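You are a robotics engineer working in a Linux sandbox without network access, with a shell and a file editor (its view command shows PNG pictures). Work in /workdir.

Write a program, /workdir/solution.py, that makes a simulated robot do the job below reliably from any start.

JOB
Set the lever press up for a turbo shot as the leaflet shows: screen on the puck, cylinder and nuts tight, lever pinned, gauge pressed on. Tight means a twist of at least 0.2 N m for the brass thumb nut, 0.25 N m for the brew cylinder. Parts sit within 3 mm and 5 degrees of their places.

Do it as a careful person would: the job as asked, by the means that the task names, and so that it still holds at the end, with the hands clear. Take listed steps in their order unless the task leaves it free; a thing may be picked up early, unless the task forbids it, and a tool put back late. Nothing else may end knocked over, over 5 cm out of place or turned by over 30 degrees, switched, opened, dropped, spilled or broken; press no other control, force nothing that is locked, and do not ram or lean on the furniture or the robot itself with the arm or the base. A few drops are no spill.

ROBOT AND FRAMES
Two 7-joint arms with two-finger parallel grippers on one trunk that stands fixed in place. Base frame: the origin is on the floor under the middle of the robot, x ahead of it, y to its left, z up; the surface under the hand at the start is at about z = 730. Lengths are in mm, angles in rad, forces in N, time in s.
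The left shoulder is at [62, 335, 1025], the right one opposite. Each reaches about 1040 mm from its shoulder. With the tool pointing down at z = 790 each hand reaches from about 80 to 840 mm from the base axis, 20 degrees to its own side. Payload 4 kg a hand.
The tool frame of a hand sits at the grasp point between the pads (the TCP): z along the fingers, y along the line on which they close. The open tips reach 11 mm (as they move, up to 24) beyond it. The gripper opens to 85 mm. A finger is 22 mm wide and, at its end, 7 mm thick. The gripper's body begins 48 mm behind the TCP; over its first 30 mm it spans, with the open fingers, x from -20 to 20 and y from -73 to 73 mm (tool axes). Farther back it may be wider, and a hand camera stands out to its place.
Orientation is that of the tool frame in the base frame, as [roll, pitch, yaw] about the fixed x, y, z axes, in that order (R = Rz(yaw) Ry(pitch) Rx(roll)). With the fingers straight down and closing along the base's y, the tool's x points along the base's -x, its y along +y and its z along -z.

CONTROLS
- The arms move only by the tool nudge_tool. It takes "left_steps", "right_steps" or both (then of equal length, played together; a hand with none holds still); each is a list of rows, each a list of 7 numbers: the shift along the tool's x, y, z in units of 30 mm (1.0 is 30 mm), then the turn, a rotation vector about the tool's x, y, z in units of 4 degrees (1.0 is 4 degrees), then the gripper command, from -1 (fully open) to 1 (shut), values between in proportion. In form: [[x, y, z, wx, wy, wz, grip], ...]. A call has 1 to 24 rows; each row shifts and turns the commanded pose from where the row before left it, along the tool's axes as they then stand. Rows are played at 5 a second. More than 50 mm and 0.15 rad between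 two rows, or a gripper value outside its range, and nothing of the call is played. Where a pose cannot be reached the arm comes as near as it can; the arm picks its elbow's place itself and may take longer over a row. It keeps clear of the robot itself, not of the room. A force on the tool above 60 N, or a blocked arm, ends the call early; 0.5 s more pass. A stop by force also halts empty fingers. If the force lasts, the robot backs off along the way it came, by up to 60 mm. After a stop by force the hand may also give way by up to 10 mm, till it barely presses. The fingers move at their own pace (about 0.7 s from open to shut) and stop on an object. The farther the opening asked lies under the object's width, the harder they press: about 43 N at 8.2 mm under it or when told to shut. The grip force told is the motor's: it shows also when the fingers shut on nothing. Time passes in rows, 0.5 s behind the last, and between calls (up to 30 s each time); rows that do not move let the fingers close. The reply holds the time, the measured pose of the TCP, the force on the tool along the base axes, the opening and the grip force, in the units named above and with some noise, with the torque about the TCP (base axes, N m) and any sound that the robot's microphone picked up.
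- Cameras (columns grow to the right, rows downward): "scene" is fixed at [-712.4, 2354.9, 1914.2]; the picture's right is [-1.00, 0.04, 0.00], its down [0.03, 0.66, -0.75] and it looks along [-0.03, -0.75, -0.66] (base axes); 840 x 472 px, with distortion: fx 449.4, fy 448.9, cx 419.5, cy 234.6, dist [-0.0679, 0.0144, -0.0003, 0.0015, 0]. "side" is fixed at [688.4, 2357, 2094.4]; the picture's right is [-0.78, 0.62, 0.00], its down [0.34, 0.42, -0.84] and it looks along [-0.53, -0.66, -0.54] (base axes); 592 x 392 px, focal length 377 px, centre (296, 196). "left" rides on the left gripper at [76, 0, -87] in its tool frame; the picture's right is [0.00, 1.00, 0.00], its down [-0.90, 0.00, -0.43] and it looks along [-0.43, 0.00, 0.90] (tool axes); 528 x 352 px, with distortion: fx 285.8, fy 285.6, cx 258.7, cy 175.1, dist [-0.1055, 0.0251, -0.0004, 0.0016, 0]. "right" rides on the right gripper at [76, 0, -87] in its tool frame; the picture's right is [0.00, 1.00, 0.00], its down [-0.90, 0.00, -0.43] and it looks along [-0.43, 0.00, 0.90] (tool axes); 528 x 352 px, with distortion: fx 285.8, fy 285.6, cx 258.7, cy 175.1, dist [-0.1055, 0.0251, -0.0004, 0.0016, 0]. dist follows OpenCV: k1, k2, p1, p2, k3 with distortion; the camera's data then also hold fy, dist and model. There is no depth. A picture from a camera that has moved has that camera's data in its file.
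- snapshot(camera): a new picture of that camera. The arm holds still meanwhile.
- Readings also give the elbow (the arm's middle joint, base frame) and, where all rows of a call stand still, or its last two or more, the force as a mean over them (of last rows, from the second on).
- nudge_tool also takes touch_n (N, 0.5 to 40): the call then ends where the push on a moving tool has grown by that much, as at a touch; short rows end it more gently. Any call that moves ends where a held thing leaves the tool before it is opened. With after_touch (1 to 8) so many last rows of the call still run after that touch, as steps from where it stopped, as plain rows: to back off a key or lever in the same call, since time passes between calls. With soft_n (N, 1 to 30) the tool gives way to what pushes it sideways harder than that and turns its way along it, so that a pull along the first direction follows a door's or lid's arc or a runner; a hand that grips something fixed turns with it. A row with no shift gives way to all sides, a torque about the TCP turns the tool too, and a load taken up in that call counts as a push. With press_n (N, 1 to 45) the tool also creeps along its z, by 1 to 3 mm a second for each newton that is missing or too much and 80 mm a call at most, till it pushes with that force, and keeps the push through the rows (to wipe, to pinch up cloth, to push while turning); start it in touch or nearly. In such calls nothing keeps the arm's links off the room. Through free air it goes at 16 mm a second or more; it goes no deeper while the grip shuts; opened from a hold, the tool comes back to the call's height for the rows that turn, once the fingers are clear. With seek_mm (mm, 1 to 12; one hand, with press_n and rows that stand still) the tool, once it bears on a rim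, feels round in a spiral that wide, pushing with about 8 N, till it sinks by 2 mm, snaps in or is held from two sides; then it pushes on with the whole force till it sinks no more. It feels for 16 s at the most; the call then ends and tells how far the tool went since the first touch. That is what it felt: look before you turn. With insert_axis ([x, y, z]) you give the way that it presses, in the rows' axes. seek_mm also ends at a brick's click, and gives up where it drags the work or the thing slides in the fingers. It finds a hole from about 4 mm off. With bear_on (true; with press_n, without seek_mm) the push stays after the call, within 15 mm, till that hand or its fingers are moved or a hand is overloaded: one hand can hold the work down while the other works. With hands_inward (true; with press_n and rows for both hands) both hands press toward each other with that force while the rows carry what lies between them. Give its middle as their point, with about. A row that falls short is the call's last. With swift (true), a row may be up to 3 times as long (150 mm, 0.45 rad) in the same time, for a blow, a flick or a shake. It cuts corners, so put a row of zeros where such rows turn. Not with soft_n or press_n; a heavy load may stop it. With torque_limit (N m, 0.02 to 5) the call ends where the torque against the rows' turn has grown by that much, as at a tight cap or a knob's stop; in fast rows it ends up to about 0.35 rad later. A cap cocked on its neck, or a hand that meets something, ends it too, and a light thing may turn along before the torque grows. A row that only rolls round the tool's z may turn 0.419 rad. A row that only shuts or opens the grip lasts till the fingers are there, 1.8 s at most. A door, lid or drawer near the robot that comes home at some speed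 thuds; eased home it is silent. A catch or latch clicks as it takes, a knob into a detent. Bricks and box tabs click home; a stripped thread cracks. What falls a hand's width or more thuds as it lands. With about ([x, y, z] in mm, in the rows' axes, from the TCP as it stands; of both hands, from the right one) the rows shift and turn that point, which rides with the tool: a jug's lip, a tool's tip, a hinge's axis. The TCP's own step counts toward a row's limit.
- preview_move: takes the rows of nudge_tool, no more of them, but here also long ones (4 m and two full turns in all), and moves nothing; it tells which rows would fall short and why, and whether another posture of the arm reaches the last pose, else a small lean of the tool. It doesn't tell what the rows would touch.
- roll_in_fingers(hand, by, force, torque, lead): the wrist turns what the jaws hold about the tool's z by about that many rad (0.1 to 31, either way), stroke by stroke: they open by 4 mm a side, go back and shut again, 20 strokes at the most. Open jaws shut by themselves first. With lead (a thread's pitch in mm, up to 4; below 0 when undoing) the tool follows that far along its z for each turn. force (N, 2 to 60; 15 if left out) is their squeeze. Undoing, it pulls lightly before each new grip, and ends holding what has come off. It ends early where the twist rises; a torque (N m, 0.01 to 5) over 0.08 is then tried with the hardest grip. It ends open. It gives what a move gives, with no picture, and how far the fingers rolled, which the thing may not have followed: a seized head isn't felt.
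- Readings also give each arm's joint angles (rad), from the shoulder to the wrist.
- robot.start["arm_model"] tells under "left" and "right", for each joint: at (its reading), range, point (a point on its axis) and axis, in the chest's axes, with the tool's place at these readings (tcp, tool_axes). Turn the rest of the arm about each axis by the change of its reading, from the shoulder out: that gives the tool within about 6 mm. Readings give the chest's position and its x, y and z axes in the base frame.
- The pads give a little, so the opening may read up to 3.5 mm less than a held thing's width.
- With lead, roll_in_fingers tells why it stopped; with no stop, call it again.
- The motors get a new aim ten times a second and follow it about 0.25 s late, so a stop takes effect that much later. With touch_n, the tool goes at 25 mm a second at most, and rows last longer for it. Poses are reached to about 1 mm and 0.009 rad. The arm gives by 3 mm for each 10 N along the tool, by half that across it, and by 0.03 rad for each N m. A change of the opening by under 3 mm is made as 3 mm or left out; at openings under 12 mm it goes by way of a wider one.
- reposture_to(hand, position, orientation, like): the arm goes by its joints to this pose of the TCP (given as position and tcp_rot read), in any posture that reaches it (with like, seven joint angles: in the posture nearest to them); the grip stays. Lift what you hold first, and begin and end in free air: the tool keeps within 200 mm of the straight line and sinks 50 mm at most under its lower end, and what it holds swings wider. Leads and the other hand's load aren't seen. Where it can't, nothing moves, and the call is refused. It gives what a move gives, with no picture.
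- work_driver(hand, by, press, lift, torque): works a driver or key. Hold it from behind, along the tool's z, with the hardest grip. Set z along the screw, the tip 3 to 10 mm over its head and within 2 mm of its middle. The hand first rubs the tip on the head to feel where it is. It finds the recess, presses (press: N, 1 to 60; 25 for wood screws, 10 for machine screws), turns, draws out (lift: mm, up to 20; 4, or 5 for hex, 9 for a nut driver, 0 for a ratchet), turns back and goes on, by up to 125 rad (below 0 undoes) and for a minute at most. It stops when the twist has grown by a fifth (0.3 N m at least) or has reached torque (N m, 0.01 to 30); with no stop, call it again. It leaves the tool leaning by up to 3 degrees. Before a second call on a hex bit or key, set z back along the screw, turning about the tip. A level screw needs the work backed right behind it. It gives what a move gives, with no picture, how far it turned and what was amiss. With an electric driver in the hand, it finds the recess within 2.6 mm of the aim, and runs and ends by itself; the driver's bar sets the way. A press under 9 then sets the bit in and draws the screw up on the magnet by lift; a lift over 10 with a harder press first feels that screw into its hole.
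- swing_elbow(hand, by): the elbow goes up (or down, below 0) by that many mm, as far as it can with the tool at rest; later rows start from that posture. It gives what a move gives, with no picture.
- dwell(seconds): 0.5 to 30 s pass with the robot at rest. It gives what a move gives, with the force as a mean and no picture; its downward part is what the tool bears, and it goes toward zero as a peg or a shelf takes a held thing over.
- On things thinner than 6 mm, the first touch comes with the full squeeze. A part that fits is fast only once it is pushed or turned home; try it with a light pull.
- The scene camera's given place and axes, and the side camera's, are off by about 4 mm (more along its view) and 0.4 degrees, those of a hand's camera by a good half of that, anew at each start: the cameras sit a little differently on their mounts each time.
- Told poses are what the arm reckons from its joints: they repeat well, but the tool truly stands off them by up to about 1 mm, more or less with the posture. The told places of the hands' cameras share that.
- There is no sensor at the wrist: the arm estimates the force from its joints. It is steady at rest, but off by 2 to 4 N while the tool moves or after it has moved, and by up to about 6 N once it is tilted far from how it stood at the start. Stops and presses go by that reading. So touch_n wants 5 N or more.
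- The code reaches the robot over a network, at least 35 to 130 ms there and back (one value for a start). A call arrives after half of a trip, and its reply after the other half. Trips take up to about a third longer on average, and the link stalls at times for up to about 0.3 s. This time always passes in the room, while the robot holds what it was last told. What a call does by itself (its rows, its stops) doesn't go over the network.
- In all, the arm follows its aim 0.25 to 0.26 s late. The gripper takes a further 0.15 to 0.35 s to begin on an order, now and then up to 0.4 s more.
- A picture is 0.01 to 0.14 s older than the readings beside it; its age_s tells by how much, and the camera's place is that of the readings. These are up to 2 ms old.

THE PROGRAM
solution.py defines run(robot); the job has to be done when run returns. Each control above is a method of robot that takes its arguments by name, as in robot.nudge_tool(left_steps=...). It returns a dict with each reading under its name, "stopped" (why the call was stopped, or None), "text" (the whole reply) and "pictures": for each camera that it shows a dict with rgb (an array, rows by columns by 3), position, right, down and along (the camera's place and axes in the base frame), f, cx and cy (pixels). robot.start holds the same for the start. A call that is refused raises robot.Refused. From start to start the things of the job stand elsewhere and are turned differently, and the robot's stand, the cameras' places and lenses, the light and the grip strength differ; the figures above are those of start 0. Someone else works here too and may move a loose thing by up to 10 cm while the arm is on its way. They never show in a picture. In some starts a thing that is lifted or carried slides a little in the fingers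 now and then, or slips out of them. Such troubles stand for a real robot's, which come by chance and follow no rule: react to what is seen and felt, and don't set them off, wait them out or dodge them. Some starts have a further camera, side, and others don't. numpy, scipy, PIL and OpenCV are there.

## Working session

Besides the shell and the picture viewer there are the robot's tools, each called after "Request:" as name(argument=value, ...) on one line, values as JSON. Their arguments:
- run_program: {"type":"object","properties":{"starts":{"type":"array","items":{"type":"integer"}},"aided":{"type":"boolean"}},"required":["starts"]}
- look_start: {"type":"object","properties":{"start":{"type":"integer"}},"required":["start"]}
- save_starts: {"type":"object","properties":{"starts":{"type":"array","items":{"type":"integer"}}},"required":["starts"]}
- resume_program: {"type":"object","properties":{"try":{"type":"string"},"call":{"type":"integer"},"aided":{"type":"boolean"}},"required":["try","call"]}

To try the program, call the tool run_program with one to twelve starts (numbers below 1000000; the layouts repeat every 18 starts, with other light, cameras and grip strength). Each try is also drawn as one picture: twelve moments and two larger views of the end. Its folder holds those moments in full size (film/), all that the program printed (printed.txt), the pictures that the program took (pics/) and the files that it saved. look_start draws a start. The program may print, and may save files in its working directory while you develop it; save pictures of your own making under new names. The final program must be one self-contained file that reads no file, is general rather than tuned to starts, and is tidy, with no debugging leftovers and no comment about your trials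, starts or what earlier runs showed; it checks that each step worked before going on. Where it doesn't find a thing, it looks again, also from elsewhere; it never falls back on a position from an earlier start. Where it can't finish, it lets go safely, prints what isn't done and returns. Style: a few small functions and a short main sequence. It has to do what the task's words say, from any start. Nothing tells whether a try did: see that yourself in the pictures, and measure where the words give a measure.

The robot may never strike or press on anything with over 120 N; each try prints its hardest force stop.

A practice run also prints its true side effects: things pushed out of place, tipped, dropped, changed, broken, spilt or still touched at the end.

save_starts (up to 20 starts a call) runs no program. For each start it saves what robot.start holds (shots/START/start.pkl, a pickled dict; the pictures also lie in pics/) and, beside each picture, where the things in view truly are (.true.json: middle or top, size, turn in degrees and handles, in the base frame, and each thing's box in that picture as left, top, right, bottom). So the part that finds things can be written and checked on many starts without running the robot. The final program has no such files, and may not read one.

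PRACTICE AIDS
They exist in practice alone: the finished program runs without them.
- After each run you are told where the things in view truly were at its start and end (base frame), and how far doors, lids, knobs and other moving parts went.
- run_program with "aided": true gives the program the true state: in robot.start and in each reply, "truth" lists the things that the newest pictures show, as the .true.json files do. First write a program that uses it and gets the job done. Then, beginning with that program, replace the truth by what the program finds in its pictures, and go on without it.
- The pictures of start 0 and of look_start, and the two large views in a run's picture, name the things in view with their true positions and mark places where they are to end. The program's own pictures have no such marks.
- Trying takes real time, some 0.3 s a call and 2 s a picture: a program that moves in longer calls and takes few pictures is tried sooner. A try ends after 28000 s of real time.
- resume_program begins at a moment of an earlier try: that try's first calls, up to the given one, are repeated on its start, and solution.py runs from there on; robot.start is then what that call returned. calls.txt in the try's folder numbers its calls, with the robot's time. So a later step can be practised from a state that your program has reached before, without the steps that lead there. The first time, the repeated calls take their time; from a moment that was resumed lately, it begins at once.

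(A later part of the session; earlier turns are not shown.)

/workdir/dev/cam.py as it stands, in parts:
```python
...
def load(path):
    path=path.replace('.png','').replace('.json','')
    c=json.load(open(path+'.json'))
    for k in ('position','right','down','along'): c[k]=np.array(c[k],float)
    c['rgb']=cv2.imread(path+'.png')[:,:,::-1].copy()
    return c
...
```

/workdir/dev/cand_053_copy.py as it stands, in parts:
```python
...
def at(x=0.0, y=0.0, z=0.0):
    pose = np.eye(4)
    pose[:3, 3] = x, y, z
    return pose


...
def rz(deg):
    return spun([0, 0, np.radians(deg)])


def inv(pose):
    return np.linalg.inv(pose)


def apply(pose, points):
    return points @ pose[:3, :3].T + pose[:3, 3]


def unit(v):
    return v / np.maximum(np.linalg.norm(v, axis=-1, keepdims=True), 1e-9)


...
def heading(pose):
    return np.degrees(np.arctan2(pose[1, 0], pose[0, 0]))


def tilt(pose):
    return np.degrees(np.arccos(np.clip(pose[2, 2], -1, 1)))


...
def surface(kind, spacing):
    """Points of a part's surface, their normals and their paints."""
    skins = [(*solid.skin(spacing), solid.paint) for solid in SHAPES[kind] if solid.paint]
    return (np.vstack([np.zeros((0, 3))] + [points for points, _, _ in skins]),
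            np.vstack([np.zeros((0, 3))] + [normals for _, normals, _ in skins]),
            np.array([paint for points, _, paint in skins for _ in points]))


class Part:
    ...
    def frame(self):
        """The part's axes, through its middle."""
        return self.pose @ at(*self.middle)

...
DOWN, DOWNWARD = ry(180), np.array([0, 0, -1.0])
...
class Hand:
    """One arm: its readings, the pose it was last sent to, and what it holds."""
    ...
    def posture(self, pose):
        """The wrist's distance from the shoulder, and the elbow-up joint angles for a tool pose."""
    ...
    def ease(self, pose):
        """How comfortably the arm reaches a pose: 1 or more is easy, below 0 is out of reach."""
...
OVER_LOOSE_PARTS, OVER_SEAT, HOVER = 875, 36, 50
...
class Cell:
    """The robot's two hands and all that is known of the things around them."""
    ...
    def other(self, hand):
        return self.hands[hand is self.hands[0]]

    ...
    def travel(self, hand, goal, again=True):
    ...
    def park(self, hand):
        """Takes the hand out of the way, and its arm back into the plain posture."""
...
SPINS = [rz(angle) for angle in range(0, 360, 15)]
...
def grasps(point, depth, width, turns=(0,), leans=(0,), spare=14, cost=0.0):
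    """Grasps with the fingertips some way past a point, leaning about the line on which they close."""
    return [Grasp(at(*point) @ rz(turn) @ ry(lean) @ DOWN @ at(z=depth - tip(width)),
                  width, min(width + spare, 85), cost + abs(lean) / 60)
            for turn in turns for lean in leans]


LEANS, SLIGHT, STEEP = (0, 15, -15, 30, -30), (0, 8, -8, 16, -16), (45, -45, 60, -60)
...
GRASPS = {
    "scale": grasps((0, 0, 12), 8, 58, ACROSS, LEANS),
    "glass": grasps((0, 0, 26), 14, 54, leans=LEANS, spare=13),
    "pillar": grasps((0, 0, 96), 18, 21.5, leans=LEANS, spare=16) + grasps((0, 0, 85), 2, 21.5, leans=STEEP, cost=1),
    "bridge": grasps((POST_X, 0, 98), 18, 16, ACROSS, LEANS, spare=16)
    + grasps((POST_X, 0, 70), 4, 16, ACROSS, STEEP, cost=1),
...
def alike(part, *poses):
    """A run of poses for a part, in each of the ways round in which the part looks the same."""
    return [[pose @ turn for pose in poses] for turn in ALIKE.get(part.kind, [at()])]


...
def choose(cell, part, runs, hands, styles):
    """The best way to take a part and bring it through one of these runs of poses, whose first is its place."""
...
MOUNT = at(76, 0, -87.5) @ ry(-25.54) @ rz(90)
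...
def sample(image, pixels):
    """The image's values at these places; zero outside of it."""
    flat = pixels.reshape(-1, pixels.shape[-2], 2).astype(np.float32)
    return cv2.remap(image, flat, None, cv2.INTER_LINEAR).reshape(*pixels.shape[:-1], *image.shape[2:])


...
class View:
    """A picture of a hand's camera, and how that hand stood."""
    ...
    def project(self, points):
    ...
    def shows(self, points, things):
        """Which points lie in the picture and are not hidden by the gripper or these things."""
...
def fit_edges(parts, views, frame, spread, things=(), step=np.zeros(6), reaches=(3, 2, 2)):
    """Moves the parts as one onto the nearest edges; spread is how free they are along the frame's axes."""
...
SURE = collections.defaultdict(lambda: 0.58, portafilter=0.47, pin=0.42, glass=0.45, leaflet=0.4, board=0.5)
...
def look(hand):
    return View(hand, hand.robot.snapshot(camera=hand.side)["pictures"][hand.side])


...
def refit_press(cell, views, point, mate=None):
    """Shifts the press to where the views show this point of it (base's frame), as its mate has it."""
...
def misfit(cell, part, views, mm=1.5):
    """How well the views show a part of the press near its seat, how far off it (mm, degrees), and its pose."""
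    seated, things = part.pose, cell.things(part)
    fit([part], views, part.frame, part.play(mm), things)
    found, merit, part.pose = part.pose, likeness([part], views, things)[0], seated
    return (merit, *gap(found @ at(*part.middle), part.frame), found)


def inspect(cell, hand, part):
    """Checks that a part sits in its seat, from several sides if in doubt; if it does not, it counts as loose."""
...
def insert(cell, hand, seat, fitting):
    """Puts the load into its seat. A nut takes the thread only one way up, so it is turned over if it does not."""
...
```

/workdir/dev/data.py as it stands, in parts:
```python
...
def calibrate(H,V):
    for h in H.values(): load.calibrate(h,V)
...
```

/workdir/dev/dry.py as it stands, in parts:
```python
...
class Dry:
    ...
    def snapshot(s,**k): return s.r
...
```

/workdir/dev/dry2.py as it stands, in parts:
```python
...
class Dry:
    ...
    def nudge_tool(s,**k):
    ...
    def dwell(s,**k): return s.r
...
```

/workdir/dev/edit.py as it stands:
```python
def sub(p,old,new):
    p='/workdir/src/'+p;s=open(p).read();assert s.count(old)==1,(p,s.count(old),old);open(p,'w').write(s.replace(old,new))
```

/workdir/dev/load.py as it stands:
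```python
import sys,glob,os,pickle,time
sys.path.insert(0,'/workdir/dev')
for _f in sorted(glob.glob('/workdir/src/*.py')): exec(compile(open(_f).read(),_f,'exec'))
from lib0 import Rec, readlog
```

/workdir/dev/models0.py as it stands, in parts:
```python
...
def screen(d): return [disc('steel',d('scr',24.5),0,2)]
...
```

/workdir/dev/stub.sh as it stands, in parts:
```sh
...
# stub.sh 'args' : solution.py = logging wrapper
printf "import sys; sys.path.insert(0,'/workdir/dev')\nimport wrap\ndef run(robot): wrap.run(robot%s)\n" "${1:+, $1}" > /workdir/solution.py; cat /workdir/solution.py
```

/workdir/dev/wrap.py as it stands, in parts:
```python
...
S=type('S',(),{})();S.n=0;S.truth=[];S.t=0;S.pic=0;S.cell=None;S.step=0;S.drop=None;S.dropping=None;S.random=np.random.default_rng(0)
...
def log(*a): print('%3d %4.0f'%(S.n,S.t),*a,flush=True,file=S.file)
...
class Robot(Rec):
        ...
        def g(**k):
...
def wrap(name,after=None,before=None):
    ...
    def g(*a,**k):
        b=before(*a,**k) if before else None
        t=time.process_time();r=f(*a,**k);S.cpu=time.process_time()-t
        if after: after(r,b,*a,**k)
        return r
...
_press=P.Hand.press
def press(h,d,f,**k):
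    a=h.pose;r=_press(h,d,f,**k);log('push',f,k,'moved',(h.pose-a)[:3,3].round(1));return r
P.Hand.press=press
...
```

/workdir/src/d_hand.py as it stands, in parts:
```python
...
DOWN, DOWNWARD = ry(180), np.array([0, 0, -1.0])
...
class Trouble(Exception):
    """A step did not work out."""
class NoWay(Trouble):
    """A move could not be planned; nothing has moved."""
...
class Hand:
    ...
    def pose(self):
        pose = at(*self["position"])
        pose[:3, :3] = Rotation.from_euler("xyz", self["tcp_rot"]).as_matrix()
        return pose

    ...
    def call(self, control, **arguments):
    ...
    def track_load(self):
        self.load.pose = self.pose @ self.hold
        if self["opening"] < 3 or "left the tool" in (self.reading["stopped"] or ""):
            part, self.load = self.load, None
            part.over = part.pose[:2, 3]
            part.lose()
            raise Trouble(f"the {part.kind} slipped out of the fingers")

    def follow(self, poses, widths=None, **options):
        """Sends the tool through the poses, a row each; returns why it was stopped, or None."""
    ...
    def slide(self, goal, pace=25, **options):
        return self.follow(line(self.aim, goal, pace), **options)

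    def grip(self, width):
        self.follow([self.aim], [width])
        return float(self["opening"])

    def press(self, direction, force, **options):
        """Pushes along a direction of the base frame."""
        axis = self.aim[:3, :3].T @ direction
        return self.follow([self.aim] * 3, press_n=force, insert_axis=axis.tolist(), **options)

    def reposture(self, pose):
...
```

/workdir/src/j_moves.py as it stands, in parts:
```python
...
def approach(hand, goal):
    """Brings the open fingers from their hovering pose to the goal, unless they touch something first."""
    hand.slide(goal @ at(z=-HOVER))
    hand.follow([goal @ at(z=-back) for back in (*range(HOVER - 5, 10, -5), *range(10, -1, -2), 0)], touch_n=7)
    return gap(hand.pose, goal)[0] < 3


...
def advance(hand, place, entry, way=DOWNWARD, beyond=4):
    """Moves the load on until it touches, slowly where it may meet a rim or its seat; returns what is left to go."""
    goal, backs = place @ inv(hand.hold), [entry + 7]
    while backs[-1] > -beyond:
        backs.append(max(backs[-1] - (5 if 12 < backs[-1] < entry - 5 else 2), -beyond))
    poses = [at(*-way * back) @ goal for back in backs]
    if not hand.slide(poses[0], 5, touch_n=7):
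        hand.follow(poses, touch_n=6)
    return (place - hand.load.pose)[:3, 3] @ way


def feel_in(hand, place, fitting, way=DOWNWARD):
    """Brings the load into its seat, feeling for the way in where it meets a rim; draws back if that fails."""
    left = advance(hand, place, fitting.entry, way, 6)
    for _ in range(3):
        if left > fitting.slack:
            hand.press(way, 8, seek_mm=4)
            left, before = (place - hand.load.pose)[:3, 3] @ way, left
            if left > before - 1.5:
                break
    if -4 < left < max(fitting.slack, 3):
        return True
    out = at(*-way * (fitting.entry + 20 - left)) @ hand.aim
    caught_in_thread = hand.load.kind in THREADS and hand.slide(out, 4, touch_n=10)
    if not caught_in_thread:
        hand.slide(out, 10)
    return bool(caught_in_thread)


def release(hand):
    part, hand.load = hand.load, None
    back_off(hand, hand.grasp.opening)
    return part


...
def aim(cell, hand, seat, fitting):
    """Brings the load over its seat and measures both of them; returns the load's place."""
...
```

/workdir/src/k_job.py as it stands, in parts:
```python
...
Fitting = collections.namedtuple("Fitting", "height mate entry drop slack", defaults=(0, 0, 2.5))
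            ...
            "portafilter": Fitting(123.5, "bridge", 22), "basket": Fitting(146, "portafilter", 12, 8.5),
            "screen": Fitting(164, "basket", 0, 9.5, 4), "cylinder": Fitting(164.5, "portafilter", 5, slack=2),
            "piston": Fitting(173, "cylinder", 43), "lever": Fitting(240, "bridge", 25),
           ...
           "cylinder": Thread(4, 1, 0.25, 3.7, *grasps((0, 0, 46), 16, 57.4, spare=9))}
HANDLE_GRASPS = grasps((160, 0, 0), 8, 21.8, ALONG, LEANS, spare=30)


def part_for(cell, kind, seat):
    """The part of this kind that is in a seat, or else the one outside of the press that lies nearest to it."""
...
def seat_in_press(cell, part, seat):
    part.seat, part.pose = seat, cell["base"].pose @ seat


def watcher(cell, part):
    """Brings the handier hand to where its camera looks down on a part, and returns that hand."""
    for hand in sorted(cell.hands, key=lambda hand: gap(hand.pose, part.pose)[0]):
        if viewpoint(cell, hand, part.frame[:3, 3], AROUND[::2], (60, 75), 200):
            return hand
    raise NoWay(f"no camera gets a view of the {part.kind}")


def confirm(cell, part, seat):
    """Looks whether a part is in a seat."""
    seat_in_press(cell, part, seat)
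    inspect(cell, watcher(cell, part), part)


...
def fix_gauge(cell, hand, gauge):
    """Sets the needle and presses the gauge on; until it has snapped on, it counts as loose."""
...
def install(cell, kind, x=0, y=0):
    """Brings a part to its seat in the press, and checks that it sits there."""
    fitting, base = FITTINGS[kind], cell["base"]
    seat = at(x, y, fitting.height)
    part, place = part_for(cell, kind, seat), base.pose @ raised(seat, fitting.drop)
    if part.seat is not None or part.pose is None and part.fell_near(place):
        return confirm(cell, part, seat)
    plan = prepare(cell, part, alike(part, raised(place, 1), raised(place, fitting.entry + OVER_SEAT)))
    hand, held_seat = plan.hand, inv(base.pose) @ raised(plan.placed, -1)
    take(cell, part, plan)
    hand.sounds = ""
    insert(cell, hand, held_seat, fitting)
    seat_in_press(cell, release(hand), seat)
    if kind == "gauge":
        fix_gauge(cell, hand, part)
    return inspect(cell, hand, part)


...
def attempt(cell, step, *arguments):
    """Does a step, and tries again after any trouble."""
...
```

```bash
cd /workdir && cat > /tmp/a.py <<'E'
import sys; sys.path.insert(0,'/workdir/dev')
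from data import *
s=pickle.load(open('/workdir/runs/054_start207/start.pkl','rb'));print(s['text']);print(s.keys())
AM=pickle.load(open('/workdir/shots/71/start.pkl','rb'))['arm_model']
class R: start=dict(s,arm_model=s.get('arm_model',AM))
h=Hand(R,'right');print(h.posture(h.pose),h.ease(h.pose),h['joint angles']);print(AM['right']['range'])
for f in sorted(glob.glob('/workdir/runs/054_start207/pics/*right.json'))+[f'/workdir/runs/053_start207/pics/{n}_right.json' for n in (327,333,338,342,344,351,357,361,363,369,374)]:
    j=json.load(open(f));C=at(*j['position']);C[:3,:3]=np.array([j['right'],j['down'],j['along']]).T;T=C@inv(MOUNT);print(f[-28:],T[:3,3].round(1),'tilt %.1f'%tilt(T@DOWN),'head %.1f'%heading(T),'ease %.2f'%h.ease(T),h.posture(T)[1].round(2))
E
timeout 100 python3 /tmp/a.py
```

```text
t: 726.3
left_position: [417.5, 559.8, 1078.6]
left_tcp_rot: [3.138, -0.002, 0.005]
left_force: [0.2, -0.2, -0.3]
left_ft_torque: [0.15, 0.01, -0.15]
left_opening: 41.2
left_grip_force: 0.0
left_joint angles: [-0.836, 0.3, -0.365, 1.419, 0.103, 1.442, 0.468]
left_elbow: [138.0, 424.9, 1426.8]
right_position: [553.1, 63.8, 944.4]
right_tcp_rot: [3.138, -0.031, 0.817]
right_force: [-1.4, 1.8, 9.8]
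right_ft_torque: [-0.41, -0.24, 0.24]
right_opening: 49.1
right_grip_force: 46.3
right_joint angles: [0.602, 0.846, -0.173, 0.899, 0.131, 1.374, 0.077]
right_elbow: [322.0, -157.0, 1304.1]
right joints allow a turn about the tool's z of: [3.491, -3.316]
chest position: [-1.0, -0.1, 1024.9]
chest axes: [[1.0, 0.0, 0.001], [0.0, 1.0, 0.0001], [-0.001, -0.0001, 1.0]]
stopped in row 8 (right hand): the force on the tool changed by as much as was asked; the commanded pose now lies on the row's line, as far along as the tool got
dict_keys(['stopped', 'text', 't', 'left_position', 'left_tcp_rot', 'left_force', 'left_ft_torque', 'left_opening', 'left_grip_force', 'left_joint angles', 'left_elbow', 'right_position', 'right_tcp_rot', 'right_force', 'right_ft_torque', 'right_opening', 'right_grip_force', 'right_joint angles', 'right_elbow', "right joints allow a turn about the tool's z of", 'chest position', 'chest axes', 'stopped in row 8 (right hand)', 'truth', 'pictures', 'arm_model'])
(np.float64(662.9915464335049), array([ 0.67,  0.84,  0.  ,  0.9 , -0.  ,  1.37,  0.14])) 1.4752113391623767 [ 0.6   0.85 -0.17  0.9   0.13  1.37  0.08]
[[-3.05433, 3.05433], [-2.19911, 2.19911], [-3.05433, 3.05433], [0.03491, 2.53073], [-3.05433, 3.05433], [-2.04204, 2.04204], [-3.05433, 3.05433]]
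start207/pics/358_right.json [550.1  58.4 971.7] tilt 0.8 head 46.5 ease 1.15 [ 0.67  0.84  0.    0.82 -0.    1.49  0.14]
start207/pics/327_right.json [ 412.1 -230.6  821.9] tilt 0.4 head 15.0 ease 3.27 [ 0.27  0.49  0.    2.08 -0.01  0.57 -0.  ]
start207/pics/333_right.json [551.8  58.2 975. ] tilt 0.0 head 46.6 ease 1.10 [0.67 0.84 0.   0.8  0.   1.5  0.14]
start207/pics/338_right.json [552.   58.1 976.8] tilt 0.0 head 46.6 ease 1.10 [ 0.67  0.84  0.    0.8  -0.    1.5   0.15]
start207/pics/342_right.json [ 439.2 -306.6  859.5] tilt 0.3 head 70.1 ease 3.57 [ 0.06  0.43  0.    2.   -0.    0.71  1.17]
start207/pics/344_right.json [ 439.7 -306.7  819.1] tilt 0.2 head -0.1 ease 3.36 [ 0.06  0.52  0.    2.04 -0.01  0.58 -0.05]
start207/pics/351_right.json [551.5  57.  968.1] tilt 0.6 head 46.6 ease 1.19 [ 0.66  0.84  0.    0.83 -0.01  1.47  0.15]
start207/pics/357_right.json [540.7  68.1 973.2] tilt 8.3 head 43.1 ease 1.43 [ 0.76  0.8   0.    0.89  0.14  1.42 -0.03]
start207/pics/361_right.json [ 534.6 -221.8  878.6] tilt 7.7 head 85.1 ease 3.00 [ 0.14  0.58  0.    1.65 -0.17  0.89  1.45]
start207/pics/363_right.json [ 528.4 -215.7  839.6] tilt 7.9 head 15.2 ease 3.48 [ 0.24  0.57  0.    1.83 -0.01  0.6   0.04]
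start207/pics/369_right.json [549.7  57.8 996.6] tilt 8.4 head 46.9 ease 1.95 [ 0.66  0.7   0.    1.02 -0.02  1.28  0.16]
start207/pics/374_right.json [ 546.4   51.7 1004.4] tilt 8.0 head 46.8 ease 1.97 [ 0.65  0.68  0.    1.02 -0.02  1.3   0.17]
```

```bash
cd /workdir && cat > solution.py <<'E'
import numpy as np
def run(robot):
    def show(t,r): print(t,r.get('stopped'),*[r[k] for k in('right_position','right_tcp_rot','right_force','right_ft_torque','right_joint angles')],[l for l in r['text'].split('\n') if 'short' in l])
    show('start',robot.start)
    robot.snapshot(camera='right')
    show('dwell',robot.dwell(seconds=1))
    show('zero',robot.nudge_tool(right_steps=[[0,0,0,0,0,0,1]]*2))
    for i in range(4): show('up',robot.nudge_tool(right_steps=[[0,0,-.2,0,0,0,1]]))
    for i in range(10): show('down',robot.nudge_tool(right_steps=[[0,0,.1,0,0,0,1]]))
    robot.snapshot(camera='right');robot.snapshot(camera='scene')
E
```

```text
(no output)
```

Request:
resume_program(try="053_start207", call=310, aided=true)

```text
start 207: the program ran to its end; ended at 740 s after 19 calls; force stops 0; side effects: lp basket is still touched; lp screen is still touched; picture: runs/055_start207/film.png
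truly, at the start (base frame, mm): press base middle [545.0, 57.0, 822.0], turned -88.0 degrees; slim scale middle [414.0, 235.0, 747.0], turned -65.0 degrees; shot glass middle [448.0, 363.0, 771.0], turned 149.0 degrees; walnut pillar middle [635.0, 436.0, 795.0], turned -88.0 degrees; walnut pillar middle [637.0, 374.0, 795.0], turned -88.0 degrees; red press bridge middle [549.0, 338.0, 805.0], turned -88.0 degrees; press portafilter middle [478.0, -120.0, 762.0], turned -88.0 degrees; tamped basket middle [414.0, -231.0, 752.0], turned 172.0 degrees; small puck screen middle [441.0, -308.0, 753.0], turned -88.0 degrees; press piston middle [520.0, -347.0, 783.0], turned 172.0 degrees; press lever middle [712.0, -122.0, 741.0], turned -88.0 degrees; hinge pin middle [443.0, 137.0, 748.0], turned 33.0 degrees; brass thumb nut middle [450.0, 439.0, 747.0], turned 80.0 degrees; brass thumb nut middle [382.0, 141.0, 747.0], turned -115.0 degrees; brew cylinder middle [538.0, -215.0, 768.0], turned -88.0 degrees; pressure gauge middle [661.0, -370.0, 742.0], turned 86.0 degrees
truly, at the end (base frame, mm): press base middle [545.0, 57.0, 822.0], turned -88.0 degrees; slim scale middle [540.0, 57.0, 771.0], turned -88.0 degrees; shot glass middle [553.0, 58.0, 810.0], turned 136.0 degrees; walnut pillar middle [557.0, -43.0, 819.0], turned -146.0 degrees; walnut pillar middle [550.0, 158.0, 819.0], turned -146.0 degrees; red press bridge middle [553.0, 58.0, 931.0], turned -88.0 degrees; press portafilter middle [500.0, 56.0, 886.0], turned -88.0 degrees; tamped basket middle [554.0, 58.0, 898.0], turned -159.0 degrees; small puck screen middle [554.0, 60.0, 913.0], turned -41.0 degrees; press piston middle [520.0, -347.0, 783.0], turned 172.0 degrees; press lever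 middle [712.0, -122.0, 741.0], turned -88.0 degrees; hinge pin middle [443.0, 137.0, 748.0], turned 33.0 degrees; brass thumb nut middle [550.0, 157.0, 893.0], turned -161.0 degrees; brew cylinder middle [538.0, -215.0, 768.0], turned -88.0 degrees; pressure gauge middle [661.0, -370.0, 742.0], turned 86.0 degrees; press parts board middle [533.0, 57.0, 746.0], turned -88.0 degrees
uch as was asked; the commanded pose now lies on the row's line, as far along as the tool got [553.1, 63.8, 944.4] [3.138, -0.031, 0.817] [-1.4, 1.8, 9.8] [-0.41, -0.24, 0.24] [0.602, 0.846, -0.173, 0.899, 0.131, 1.374, 0.077] []
dwell None [553.5, 59.0, 930.6] [3.141, -0.005, 0.815] [1.2, 0.5, 1.5] [-0.14, 0.24, 0.16] [0.599, 0.867, -0.171, 0.901, 0.133, 1.377, 0.08] []
zero None [553.5, 59.0, 930.6] [3.141, -0.005, 0.815] [1.2, 0.5, 1.5] [-0.15, 0.24, 0.16] [0.599, 0.867, -0.171, 0.901, 0.133, 1.377, 0.08] []
up None [553.0, 58.8, 936.6] [3.141, -0.005, 0.815] [0.9, 1.4, -0.4] [-0.32, 0.08, 0.2] [0.6, 0.862, -0.171, 0.892, 0.133, 1.391, 0.08] []
up None [552.9, 58.8, 942.8] [3.141, -0.005, 0.815] [1.4, 1.1, 0.1] [-0.39, 0.25, 0.34] [0.6, 0.857, -0.171, 0.88, 0.131, 1.407, 0.082] []
up None [552.6, 58.5, 948.4] [3.141, -0.005, 0.815] [1.8, 0.5, -0.9] [-0.33, 0.15, 0.18] [0.6, 0.855, -0.171, 0.867, 0.131, 1.424, 0.084] []
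up None [553.3, 59.0, 954.7] [-3.141, -0.007, 0.815] [1.2, 0.6, -0.6] [-0.2, 0.1, 0.34] [0.602, 0.853, -0.171, 0.852, 0.129, 1.44, 0.084] []
down None [553.3, 59.0, 951.1] [3.142, -0.005, 0.815] [1.4, 0.6, -0.5] [-0.25, 0.02, 0.32] [0.602, 0.855, -0.171, 0.857, 0.131, 1.433, 0.084] []
down None [553.1, 58.8, 948.6] [3.142, -0.005, 0.815] [0.8, 0.5, -0.3] [-0.24, 0.07, 0.26] [0.6, 0.857, -0.171, 0.864, 0.131, 1.424, 0.084] []
down None [553.0, 58.9, 945.4] [3.14, -0.005, 0.815] [1.1, 0.4, 0.0] [-0.27, 0.08, 0.14] [0.6, 0.857, -0.171, 0.871, 0.131, 1.417, 0.082] []
down None [553.3, 59.2, 942.7] [3.14, -0.007, 0.815] [1.7, 0.7, -0.1] [-0.2, 0.14, 0.15] [0.6, 0.859, -0.171, 0.876, 0.131, 1.408, 0.082] []
down None [553.4, 59.1, 939.8] [3.141, -0.005, 0.815] [1.6, 0.3, 0.0] [-0.26, 0.08, 0.36] [0.6, 0.86, -0.171, 0.881, 0.131, 1.401, 0.082] []
down None [553.1, 58.9, 935.9] [3.141, -0.005, 0.815] [1.2, 0.2, -0.4] [-0.18, 0.07, 0.33] [0.6, 0.864, -0.171, 0.89, 0.131, 1.391, 0.08] []
down None [553.3, 58.9, 933.8] [3.14, -0.005, 0.815] [1.2, 0.2, -0.7] [-0.19, 0.09, 0.24] [0.6, 0.864, -0.169, 0.895, 0.131, 1.386, 0.08] []
down None [553.2, 59.1, 930.7] [3.141, -0.005, 0.815] [1.7, 0.0, -0.7] [-0.2, 0.21, 0.29] [0.599, 0.866, -0.171, 0.902, 0.131, 1.377, 0.08] []
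down None [553.3, 59.1, 930.7] [3.142, -0.007, 0.815] [1.2, -0.7, 2.9] [-0.2, 0.29, 0.29] [0.599, 0.866, -0.171, 0.904, 0.131, 1.374, 0.08] []
down None [553.4, 59.2, 930.6] [3.142, -0.009, 0.815] [0.3, -1.5, 7.0] [-0.22, 0.33, 0.28] [0.599, 0.866, -0.171, 0.904, 0.131, 1.372, 0.08] []
```

```bash
cd /workdir && cp dev/cand_053.py solution.py; ls runs/055_start207/pics
```

```text
356_right.json
356_right.png
373_right.json
373_right.png
374_scene.json
374_scene.png
```

```bash
cd /workdir; cat > /tmp/cof.py <<'E'
import sys; sys.path.insert(0,'/workdir/dev')
from data import *
import load
class H: 
    mount=MOUNT
    def __getitem__(s,n): return 61
def view(h,f):
    j=json.load(open(f));j['rgb']=cv2.imread(f[:-4]+'png')[:,:,::-1].copy();C=at(*j['position']);C[:3,:3]=np.array([j['right'],j['down'],j['along']]).T;h.pose=C@inv(MOUNT);return View(h,j)
B={200:(456,-52,351),201:(470,-79,463),202:(417,3,354),203:(512,-51,407),204:(451,-3,360),205:(517,6,432),206:(418,6,425),207:(554,57,357)}
for s,(x,y,n) in B.items():
    d=f'/workdir/runs/053_start{s}/pics/';h=H();F=[f for f in sorted(glob.glob(d+'*right.json'))];V=[view(h,f) for f in F[1:7]];calibrate({0:h},V)
    i=F.index(d+f'{n}_right.json');out=[]
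    for f in [F[i],next(f for f in F[i-4::-1])]+(['/workdir/runs/054_start207/pics/358_right.json'] if s==207 else []):
        v=view(h,f);b=Part('basket',at(x,y,886));load.fit_edges([b],[v],b.pose,[1.5,1.5,.2,.01,.01,.01])
        pts,_,paints=surface('basket',2);pts=pts[(paints=='coffee')&(pts[:,2]>17.9)&(np.hypot(pts[:,0],pts[:,1])<24)]
        P=apply(b.pose,pts);seen=v.shows(P,[]);c=sample(v.paints['coffee'],v.project(P))>128
        out.append('%s n=%d seen %.2f coffee %.3f %s'%(f[-14:-11],len(P),seen.mean(),c[seen].mean(),pts[c&seen][:,:2].mean(axis=0).round(1) if (c&seen).any() else ''))
    print(s,out)
E
ulimit -v 3000000; timeout 500 python3 /tmp/cof.py; cat src/b_solid.py | sed -n 1,75p
```

```text
200 ['351 n=468 seen 1.00 coffee 0.000 ', '335 n=468 seen 1.00 coffee 0.947 [-0.3 -0.9]']
201 ['463 n=468 seen 1.00 coffee 0.000 ', '446 n=468 seen 1.00 coffee 0.981 [-0.  -0.3]']
202 ['354 n=468 seen 1.00 coffee 0.000 ', '321 n=468 seen 0.97 coffee 0.000 ']
203 ['407 n=468 seen 1.00 coffee 0.000 ', '390 n=468 seen 1.00 coffee 0.959 [ 0.1 -0.7]']
204 ['360 n=468 seen 1.00 coffee 0.000 ', '324 n=468 seen 0.90 coffee 0.000 ']
205 ['432 n=468 seen 1.00 coffee 0.000 ', '415 n=468 seen 0.00 coffee nan ']
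206 ['425 n=468 seen 1.00 coffee 0.000 ', '390 n=468 seen 1.00 coffee 0.000 ']
207 ['357 n=468 seen 1.00 coffee 0.092 [  6.4 -18.7]', '338 n=468 seen 1.00 coffee 0.938 [ 0.1 -0.7]', '358 n=468 seen 1.00 coffee 0.098 [ 10.2 -16.4]']


# ---------------------------------------------------------------- solids

class Solid:
    """An upright prism over a rounded rectangle or a circle, perhaps bored or tapered."""

    def __init__(self, paint, half, corner, lo, hi, frame=None, bore=0.0, taper=0.0, edges="lsh"):
        self.paint, self.corner, self.lo, self.hi = paint, corner, lo, hi
        self.core = np.array(half, float) - corner
        self.frame = np.eye(4) if frame is None else frame
        self.local = inv(self.frame)
        self.bore, self.taper, self.edges = bore, taper, edges
        self.rim, self.outward = self.perimeter()

    def perimeter(self, spacing=2.5):
        points, normals = [], []
        arc = int(np.ceil(max(self.corner * np.pi / 2 / spacing, 3) - 0.3)) if self.corner else 0
        for quarter in range(4):
            turn = rz(90 * quarter)[:2, :2]
            a, b = self.core if quarter % 2 == 0 else self.core[::-1]
            side = int(np.ceil(2 * b / spacing - 0.3))
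            for share in (np.arange(side) + 0.5) / max(side, 1):
                points.append(turn @ [a + self.corner, b * (2 * share - 1)])
                normals.append(turn[:, 0])
            for angle in (np.arange(arc) + 0.5) / max(arc, 1) * np.pi / 2:
                normals.append(turn @ [np.cos(angle), np.sin(angle)])
                points.append(turn @ [a, b] + self.corner * normals[-1])
        return np.array(points), np.array(normals)

    def ring(self, z):
        flat = self.rim + self.outward * self.taper * (z - self.lo)
        return np.c_[flat, np.full(len(flat), z)]

    def distance(self, points):
        p = apply(self.local, points)
        u, v = np.abs(p[..., 0]) - self.core[0], np.abs(p[..., 1]) - self.core[1]
        across = np.hypot(np.maximum(u, 0), np.maximum(v, 0)) + np.minimum(np.maximum(u, v), 0)
        across -= self.corner + self.taper * (np.clip(p[..., 2], self.lo, self.hi) - self.lo)
        if self.bore:
            across = np.maximum(across, self.bore - np.hypot(p[..., 0], p[..., 1]))
        along = np.maximum(self.lo - p[..., 2], p[..., 2] - self.hi)
        outside = np.hypot(np.maximum(across, 0), np.maximum(along, 0))
        return outside + np.minimum(np.maximum(across, along), 0)

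    def depth_crossed(self, points, eye):
        """How far the line of sight from each point to the eye runs inside the solid."""
        p = apply(self.local, points)
        way = apply(self.local, eye) - p + 1e-7
        half = self.core + self.corner - 0.1
        a, b = ([*-half, self.lo + 0.1] - p) / way, ([*half, self.hi - 0.1] - p) / way
        flat = (way[:, :2] ** 2).sum(axis=1)
        nearest = -(p[:, :2] * way[:, :2]).sum(axis=1) / flat
        miss = ((p[:, :2] + nearest[:, None] * way[:, :2]) ** 2).sum(axis=1)
        outer, inner = (np.sqrt(np.maximum(radius**2 - miss, 0) / flat)
                        for radius in (np.hypot(*self.core) + self.corner - 0.1, self.bore * 1.02))
        enter = np.maximum(np.minimum(a, b).max(axis=1).clip(0), nearest - outer)
        leave = np.minimum(np.maximum(a, b).min(axis=1).clip(None, 1), nearest + outer)
        hollow = np.minimum(leave, nearest + inner) - np.maximum(enter, nearest - inner)
        return (leave - enter - hollow.clip(0)) * np.linalg.norm(way, axis=1)

    def outline(self, eye):
        """Points and directions of the low rim (l), sides (s), high rim (h) and bore, seen from eye."""
        eye = apply(self.local, eye)
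        around = np.c_[-self.outward[:, 1], self.outward[:, 0], np.zeros(len(self.rim))]
        points, tangents = [np.zeros((0, 3))], [np.zeros((0, 3))]
        for mark, z in (("l", self.lo), ("h", self.hi)):
            if mark in self.edges:
                points.append(self.ring(z))
                tangents.append(around)
            if self.bore and mark.upper() in self.edges:
                some = slice(None, None, 1 if self.bore > 10 else 2)
                points.append(np.c_[self.outward * self.bore, np.full(len(around), z)][some])
                tangents.append(around[some])
        if "s" in self.edges:/tmp/cof.py:17: RuntimeWarning: Mean of empty slice.
  out.append('%s n=%d seen %.2f coffee %.3f %s'%(f[-14:-11],len(P),seen.mean(),c[seen].mean(),pts[c&seen][:,:2].mean(axis=0).round(1) if (c&seen).any() else ''))
numpy/_core/_methods.py:144: RuntimeWarning: invalid value encountered in scalar divide
  ret = ret.dtype.type(ret / rcount)
```

```bash
cd /workdir && python3 - <<'E'
import sys; sys.path.insert(0,'/workdir/dev')
from edit import sub
sub('d_hand.py','''    def press(self, direction, force, **options):
        """Pushes along a direction of the base frame."""
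        axis = self.aim[:3, :3].T @ direction
        return self.follow([self.aim] * 3, press_n=force, insert_axis=axis.tolist(), **options)
''','''    def press(self, direction, force, shifts=np.zeros((3, 3)), **options):
        """Pushes along a direction of the base frame, while the tool goes through these shifts."""
        axis, poses = self.aim[:3, :3].T @ direction, [at(*shift) @ self.aim for shift in shifts]
        return self.follow(poses, press_n=force, insert_axis=axis.tolist(), **options)

    def rest(self):
        """Reads the arm anew once it is still, as it may bounce at a touch."""
        self.call("dwell", seconds=0.8)
        self.aim = self.pose
        if self.load:
            self.track_load()
''')
sub('j_moves.py','''    if not hand.slide(poses[0], 5, touch_n=7):
        hand.follow(poses, touch_n=6)
''','''    if hand.slide(poses[0], 5, touch_n=7) or hand.follow(poses, touch_n=6):
        hand.rest()
''')
sub('j_moves.py','''        if left > fitting.slack:
''','''        if fitting.entry and left > fitting.slack:
''')
sub('k_job.py','''Fitting(164, "basket", 0, 9.5, 4), "cylinder"''','''Fitting(164, "basket", 0, 9.5, 8), "cylinder"''')
sub('k_job.py','''spare=30)
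''','''spare=30)
FINGERTIPS = grasps((0, 0, 4), 0, 0, leans=SLIGHT, spare=0)
PUCK = np.array([rz(angle)[:3, 0] * radius for radius in range(6, 25, 2) for angle in range(0, 360, 8)])
''')
sub('k_job.py','''def confirm(cell, part, seat):
    """Looks whether a part is in a seat."""
    seat_in_press(cell, part, seat)
    inspect(cell, watcher(cell, part), part)
''','''def rub_in(cell, screen, way):
    """Strokes the screen this way with the fingertips and then in a small circle; returns the hand that did it."""
    plan = choose(cell, screen, alike(screen, screen.pose), cell.hands, FINGERTIPS)
    if not plan:
        raise NoWay("no hand gets to the screen")
    hand, start = plan.hand, at(*-6 * way) @ plan.taken @ plan.grasp.pose
    cell.park(cell.other(hand))
    hand.grip(0)
    cell.travel(hand, start @ at(z=-HOVER))
    approach(hand, start)
    hand.press(DOWNWARD, 6)
    circle = [6 * way + 3.5 * spin[:3, 0] for spin in SPINS[::2]]
    hand.press(DOWNWARD, 6, [mm * way for mm in range(1, 12)] + circle)
    hand.slide(start @ at(z=-HOVER), 10)
    hand.grip(60)
    return hand


def bed_screen(cell, hand, screen):
    """Rubs the screen in if it may hang on the basket's rim; returns the hand that then looks down on it."""
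    for rubs in range(4):
        view = look(hand)
        refit_press(cell, [view], screen.seat[:3, 3], cell["basket"])
        bare = sample(view.paints["coffee"], view.project(apply(screen.pose, PUCK))) > 128
        merit, _, degrees, _ = misfit(cell, screen, [view])
        if bare.mean() > 0.8 or bare.mean() < 0.015 and (rubs or merit > SURE["screen"] and degrees < 3):
            return hand
        hand = rub_in(cell, screen, unit(screen.pose[:3, :3] @ PUCK[bare].sum(axis=0)))
    raise Trouble("the screen does not cover the puck")


def verify(cell, hand, part):
    inspect(cell, bed_screen(cell, hand, part) if part.kind == "screen" else hand, part)


def confirm(cell, part, seat):
    """Looks whether a part is in a seat."""
    seat_in_press(cell, part, seat)
    verify(cell, watcher(cell, part), part)
''')
sub('k_job.py','''        fix_gauge(cell, hand, part)
    return inspect(cell, hand, part)''','''        fix_gauge(cell, hand, part)
    return verify(cell, hand, part)''')
E
cat > solution.py <<'E'
import sys,json,glob; sys.path.insert(0,'/workdir/dev')
import wrap
from wrap import P,at,inv,log,np,S
from load import rz,cv2
def run(robot):
    robot=wrap.Robot(robot);S.states=open('states.pkl','wb')
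    cell=P.Cell(robot);S.cell=cell;d='/workdir/runs/053_start207/pics/'
    for h in cell.hands:
        V=[]
        for f in sorted(glob.glob(d+f'*{h.side}.json'))[1:7]:
            j=json.load(open(f));j['rgb']=cv2.imread(f[:-4]+'png')[:,:,::-1].copy();V.append(P.View(h,j))
        P.calibrate(h,V)
    cell['board'].pose=at(533,57,740)@rz(-88);cell['base'].pose=at(545,57,740)@rz(-88)@at(0,8.5)
    for k,x,y,z in [('scale',0,-12,24),('glass',0,0,39),('pillar',-100,0,24),('pillar',100,0,24),('bridge',0,0,134),('nut',-100,0,146),('nut',100,0,146),('portafilter',0,0,123.5),('basket',0,0,146)]:
        P.seat_in_press(cell,next(p for p in cell.parts if p.kind==k and p.pose is None),at(x,y,z))
    h=cell.hands[1];scr=cell['screen'];g=P.GRASPS['screen'][0];h.load,h.grasp,h.hold,h.width=scr,g,inv(g.pose),0
    h.rest();log('rest',h.pose[:3,3]);seat=at(0,0,164)
    def truth(): log('TRUE',wrap.truth('screen'),wrap.truth('basket'),wrap.truth('portafilter'))
    rub=P.rub_in
    def rub2(c,s,w): truth();log('rub',w.round(2));return rub(c,s,w)
    P.rub_in=rub2
    h.slide(at(-4,5,1)@h.aim,2);P.seat_in_press(cell,P.release(h),seat)
    P.verify(cell,h,scr);truth()
    # push it onto the rim again? cannot; rub a seated screen instead
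    h=P.rub_in(cell,scr,np.array([0,-1.,0]));P.verify(cell,h,scr);truth()
    P.attempt(cell,P.install,'screen');truth()
    P.attempt(cell,P.recover)
E
```

```text
(no output)
```

Request:
resume_program(try="053_start207", call=310, aided=true)

```text
start 207: the program crashed; ended at 745 s after 11 calls; force stops 0; side effects: lp screen is still touched; picture: runs/056_start207/film.png
truly, at the start (base frame, mm): press base middle [545.0, 57.0, 822.0], turned -88.0 degrees; slim scale middle [414.0, 235.0, 747.0], turned -65.0 degrees; shot glass middle [448.0, 363.0, 771.0], turned 149.0 degrees; walnut pillar middle [635.0, 436.0, 795.0], turned -88.0 degrees; walnut pillar middle [637.0, 374.0, 795.0], turned -88.0 degrees; red press bridge middle [549.0, 338.0, 805.0], turned -88.0 degrees; press portafilter middle [478.0, -120.0, 762.0], turned -88.0 degrees; tamped basket middle [414.0, -231.0, 752.0], turned 172.0 degrees; small puck screen middle [441.0, -308.0, 753.0], turned -88.0 degrees; press piston middle [520.0, -347.0, 783.0], turned 172.0 degrees; press lever middle [712.0, -122.0, 741.0], turned -88.0 degrees; hinge pin middle [443.0, 137.0, 748.0], turned 33.0 degrees; brass thumb nut middle [450.0, 439.0, 747.0], turned 80.0 degrees; brass thumb nut middle [382.0, 141.0, 747.0], turned -115.0 degrees; brew cylinder middle [538.0, -215.0, 768.0], turned -88.0 degrees; pressure gauge middle [661.0, -370.0, 742.0], turned 86.0 degrees
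truly, at the end (base frame, mm): press base middle [545.0, 57.0, 822.0], turned -88.0 degrees; slim scale middle [540.0, 57.0, 771.0], turned -88.0 degrees; shot glass middle [553.0, 58.0, 810.0], turned 136.0 degrees; walnut pillar middle [557.0, -43.0, 819.0], turned -146.0 degrees; walnut pillar middle [550.0, 158.0, 819.0], turned -146.0 degrees; red press bridge middle [553.0, 58.0, 931.0], turned -88.0 degrees; press portafilter middle [500.0, 56.0, 886.0], turned -88.0 degrees; tamped basket middle [554.0, 58.0, 898.0], turned -159.0 degrees; small puck screen middle [555.0, 58.0, 905.0], turned -41.0 degrees; press piston middle [520.0, -347.0, 783.0], turned 172.0 degrees; press lever middle [712.0, -122.0, 741.0], turned -88.0 degrees; hinge pin middle [443.0, 137.0, 748.0], turned 33.0 degrees; brass thumb nut middle [556.0, -42.0, 893.0], turned 5.0 degrees; brass thumb nut middle [550.0, 157.0, 893.0], turned -161.0 degrees; brew cylinder middle [538.0, -215.0, 768.0], turned -88.0 degrees; pressure gauge middle [661.0, -370.0, 742.0], turned 86.0 degrees
  1  730 rest [553.2  59.1 930.6]
  5  734 press True m=0.52 d= [-0.1  0.6  0. ] -0.2 basket e=(-0.6 -0.1 -0.2) t0/0 cpu 0.5
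  5  734 misfit screen 0.8mm 0.8deg m=0.63 [ 0.5 -0.6  0.1] seat e=(-1.6 -0.1 0.0) t0/0
  6  734 press True m=0.57 d= [-1.  -0.2  0. ] 0.0 base e=(-1.1 0.4 -0.5) y-0.2 t0/0 cpu 0.5
  6  734 misfit screen 1.2mm 1.4deg m=0.64 [ 1.1 -0.5  0.1] seat e=(-2.6 -0.4 0.0) t0/0
  6  734 TRUE [(555, 58, 905, 0)] [(554, 58, 898, 0)] [(500, 56, 886, 0)]
  6  734 TRUE [(555, 58, 905, 0)] [(554, 58, 898, 0)] [(500, 56, 886, 0)]
  6  734 rub [ 0. -1.  0.]
 11  745 push 6 {} moved [ 0.3  0.3 -2.7]
Traceback (most recent call last):
  File "solution.py", line 25, in run
    h=P.rub_in(cell,scr,np.array([0,-1.,0]));P.verify(cell,h,scr);truth()
  File "solution.py", line 20, in rub2
    def rub2(c,s,w): truth();log('rub',w.round(2));return rub(c,s,w)
                                                          ~~~^^^^^^^
  File "/workdir/src/k_job.py", line 50, in rub_in
    hand.press(DOWNWARD, 6, [mm * way for mm in range(1, 12)] + circle)
    ~~~~~~~~~~^^^^^^^^^^^^^^^^^^^^^^^^^^^^^^^^^^^^^^^^^^^^^^^^^^^^^^^^^
TypeError: press() takes 3 positional arguments but 4 were given
```

```bash
cd /workdir && cp solution.py dev/t_rub.py; cp dev/cand_053.py solution.py; cat runs/056_start207/printed.txt
```

```text
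  1  730 rest [553.2  59.1 930.6]
  5  734 press True m=0.52 d= [-0.1  0.6  0. ] -0.2 basket e=(-0.6 -0.1 -0.2) t0/0 cpu 0.5
  5  734 misfit screen 0.8mm 0.8deg m=0.63 [ 0.5 -0.6  0.1] seat e=(-1.6 -0.1 0.0) t0/0
  6  734 press True m=0.57 d= [-1.  -0.2  0. ] 0.0 base e=(-1.1 0.4 -0.5) y-0.2 t0/0 cpu 0.5
  6  734 misfit screen 1.2mm 1.4deg m=0.64 [ 1.1 -0.5  0.1] seat e=(-2.6 -0.4 0.0) t0/0
  6  734 TRUE [(555, 58, 905, 0)] [(554, 58, 898, 0)] [(500, 56, 886, 0)]
  6  734 TRUE [(555, 58, 905, 0)] [(554, 58, 898, 0)] [(500, 56, 886, 0)]
  6  734 rub [ 0. -1.  0.]
 11  745 push 6 {} moved [ 0.3  0.3 -2.7]
Traceback (most recent call last):
  File "solution.py", line 25, in run
    h=P.rub_in(cell,scr,np.array([0,-1.,0]));P.verify(cell,h,scr);truth()
  File "solution.py", line 20, in rub2
    def rub2(c,s,w): truth();log('rub',w.round(2));return rub(c,s,w)
                                                          ~~~^^^^^^^
  File "/workdir/src/k_job.py", line 50, in rub_in
    hand.press(DOWNWARD, 6, [mm * way for mm in range(1, 12)] + circle)
    ~~~~~~~~~~^^^^^^^^^^^^^^^^^^^^^^^^^^^^^^^^^^^^^^^^^^^^^^^^^^^^^^^^^
TypeError: press() takes 3 positional arguments but 4 were given
```

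```bash
cd /workdir && sed -i 's/^def press(h,d,f,\*\*k):/def press(h,d,f,*s,**k):/; s/r=_press(h,d,f,\*\*k)/r=_press(h,d,f,*s,**k)/' dev/wrap.py && python3 - <<'E'
s=open('/workdir/dev/t_rub.py').read()
s=s.replace("h.rest();log('rest',h.pose[:3,3]);","h.press(P.DOWNWARD,8,seek_mm=4);log('at',h.pose[:3,3]);").replace("h.slide(at(-4,5,1)@h.aim,2);","")
open('/workdir/solution.py','w').write(s)
E
```

```text
(no output)
```

Request:
resume_program(try="053_start207", call=310, aided=true)

```text
start 207: the program ran to its end; ended at 794 s after 32 calls; force stops 1, the hardest at 60 N; side effects: none; picture: runs/057_start207/film.png
truly, at the start (base frame, mm): press base middle [545.0, 57.0, 822.0], turned -88.0 degrees; slim scale middle [414.0, 235.0, 747.0], turned -65.0 degrees; shot glass middle [448.0, 363.0, 771.0], turned 149.0 degrees; walnut pillar middle [635.0, 436.0, 795.0], turned -88.0 degrees; walnut pillar middle [637.0, 374.0, 795.0], turned -88.0 degrees; red press bridge middle [549.0, 338.0, 805.0], turned -88.0 degrees; press portafilter middle [478.0, -120.0, 762.0], turned -88.0 degrees; tamped basket middle [414.0, -231.0, 752.0], turned 172.0 degrees; small puck screen middle [441.0, -308.0, 753.0], turned -88.0 degrees; press piston middle [520.0, -347.0, 783.0], turned 172.0 degrees; press lever middle [712.0, -122.0, 741.0], turned -88.0 degrees; hinge pin middle [443.0, 137.0, 748.0], turned 33.0 degrees; brass thumb nut middle [450.0, 439.0, 747.0], turned 80.0 degrees; brass thumb nut middle [382.0, 141.0, 747.0], turned -115.0 degrees; brew cylinder middle [538.0, -215.0, 768.0], turned -88.0 degrees; pressure gauge middle [661.0, -370.0, 742.0], turned 86.0 degrees
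truly, at the end (base frame, mm): press base middle [545.0, 57.0, 822.0], turned -88.0 degrees; slim scale middle [540.0, 57.0, 771.0], turned -88.0 degrees; shot glass middle [553.0, 58.0, 810.0], turned 136.0 degrees; walnut pillar middle [557.0, -43.0, 819.0], turned -146.0 degrees; walnut pillar middle [550.0, 158.0, 819.0], turned -146.0 degrees; red press bridge middle [553.0, 58.0, 931.0], turned -88.0 degrees; press portafilter middle [500.0, 55.0, 886.0], turned -87.0 degrees; tamped basket middle [554.0, 57.0, 898.0], turned -163.0 degrees; small puck screen middle [555.0, 57.0, 905.0], turned -41.0 degrees; press piston middle [520.0, -347.0, 783.0], turned 172.0 degrees; press lever middle [712.0, -122.0, 741.0], turned -88.0 degrees; hinge pin middle [443.0, 137.0, 748.0], turned 33.0 degrees; brass thumb nut middle [557.0, -42.0, 893.0], turned 5.0 degrees; brass thumb nut middle [550.0, 157.0, 893.0], turned -161.0 degrees; brew cylinder middle [538.0, -215.0, 768.0], turned -88.0 degrees; red towel middle [495.0, 650.0, 749.0], its own corners [[516.0, 673.0, 731.0], [559.0, 550.0, 732.0], [518.0, 543.0, 731.0], [395.0, 710.0, 731.0]], 32% lying open
  1  733    STOP in row 3 (right hand): the force on the tool passed its limit at 60 N (the readings are from after the
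  1  733 push 8 {'seek_mm': 4} moved [ -1.9  -1.1 -13.8]
  1  733 at [551.2  62.7 930.6]
  4  736 press True m=0.53 d= [-0.4  0.1  0. ] -0.3 basket e=(0.1 -0.6 -0.2) t0/0 cpu 0.5
  4  736 misfit screen 1.2mm 0.4deg m=0.37 [-1.1  0.3  0.3] seat e=(1.1 -5.6 -4.0) t0/10
  4  736 TRUE [(552, 63, 909, 10)] [(553, 58, 898, 0)] [(500, 56, 886, 0)]
  4  736 rub [ 0.18 -0.98  0.  ]
  9  745 push 6 {} moved [ 0.   0.  -0.1]
 10  750 push 6 {} moved [ 2.8 -7.2 -5.5]
 13  754 press True m=0.49 d= [ 0.8 -0.1  0. ] 0.1 basket e=(-0.1 0.2 -0.2) t0/0 cpu 0.5
 13  754 misfit screen 0.8mm 1.1deg m=0.68 [ 0.3 -0.8  0. ] seat e=(-1.1 0.2 0.0) t0/0
 14  754 press True m=0.58 d= [-1.2  0.3  0. ] -0.0 base e=(-0.8 0.2 -0.5) y-0.2 t0/0 cpu 0.5
 14  754 misfit screen 1.8mm 1.3deg m=0.68 [ 1.6 -0.7 -0.2] seat e=(-2.3 0.5 0.0) t0/0
 14  754 TRUE [(555, 57, 905, 0)] [(554, 57, 898, 0)] [(500, 55, 886, 0)]
 14  754 TRUE [(555, 57, 905, 0)] [(554, 57, 898, 0)] [(500, 55, 886, 0)]
 14  754 rub [ 0. -1.  0.]
 19  764 push 6 {} moved [ 0.1  0.6 -2. ]
 20  769 push 6 {} moved [ 1.6 -6.6  0.2]
 23  773 press True m=0.50 d= [ 1.5 -0.2  0. ] -0.0 basket e=(0.2 0.3 -0.2) t0/0 cpu 0.5
 23  773 misfit screen 0.8mm 0.8deg m=0.65 [ 0.4 -0.7  0.1] seat e=(-0.8 0.3 0.0) t0/0
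 24  773 press True m=0.58 d= [-1.3  0.3  0. ] -0.0 base e=(-0.6 0.3 -0.5) y-0.2 t0/0 cpu 0.5
 24  773 misfit screen 1.9mm 0.7deg m=0.64 [ 1.7 -0.9 -0. ] seat e=(-2.1 0.5 0.0) t0/0
 24  773 TRUE [(555, 57, 905, 0)] [(554, 57, 898, 0)] [(500, 55, 886, 0)]
 24  773 ===== 0 install screen pics 5 cpu 9
 26  782 view True el 60
 27  782 press True m=0.50 d= [ 1.1 -0.3  0. ] 0.2 basket e=(-0.0 0.3 -0.2) t0/0 cpu 0.6
 27  782 misfit screen 0.4mm 1.0deg m=0.67 [-0.4  0.1  0.1] seat e=(-1.0 0.3 0.0) t0/0
 28  782 press True m=0.62 d= [-1.6  0.7  0. ] -0.0 base e=(-1.1 0.6 -0.5) y-0.0 t0/0 cpu 0.5
 28  782 misfit screen 1.6mm 4.2deg m=0.51 [-0.3  1.   1.2] seat e=(-2.6 0.9 0.0) t0/0
 30  787 press True m=0.61 d= [-0.2 -0.1  0. ] -0.2 base e=(-1.3 0.6 -0.5) y-0.2 t0/0 cpu 1.0
 30  787 Off 2 0 screen 2.1mm 1.7deg m=0.71 [ 1.9 -0.8  0.1] seat e=(-2.8 0.8 0.0) t0/0
 30  787 TRUE [(555, 57, 905, 0)] [(554, 57, 898, 0)] [(500, 55, 886, 0)]
 30  787 ===== 1 recover pics 8 cpu 11
```

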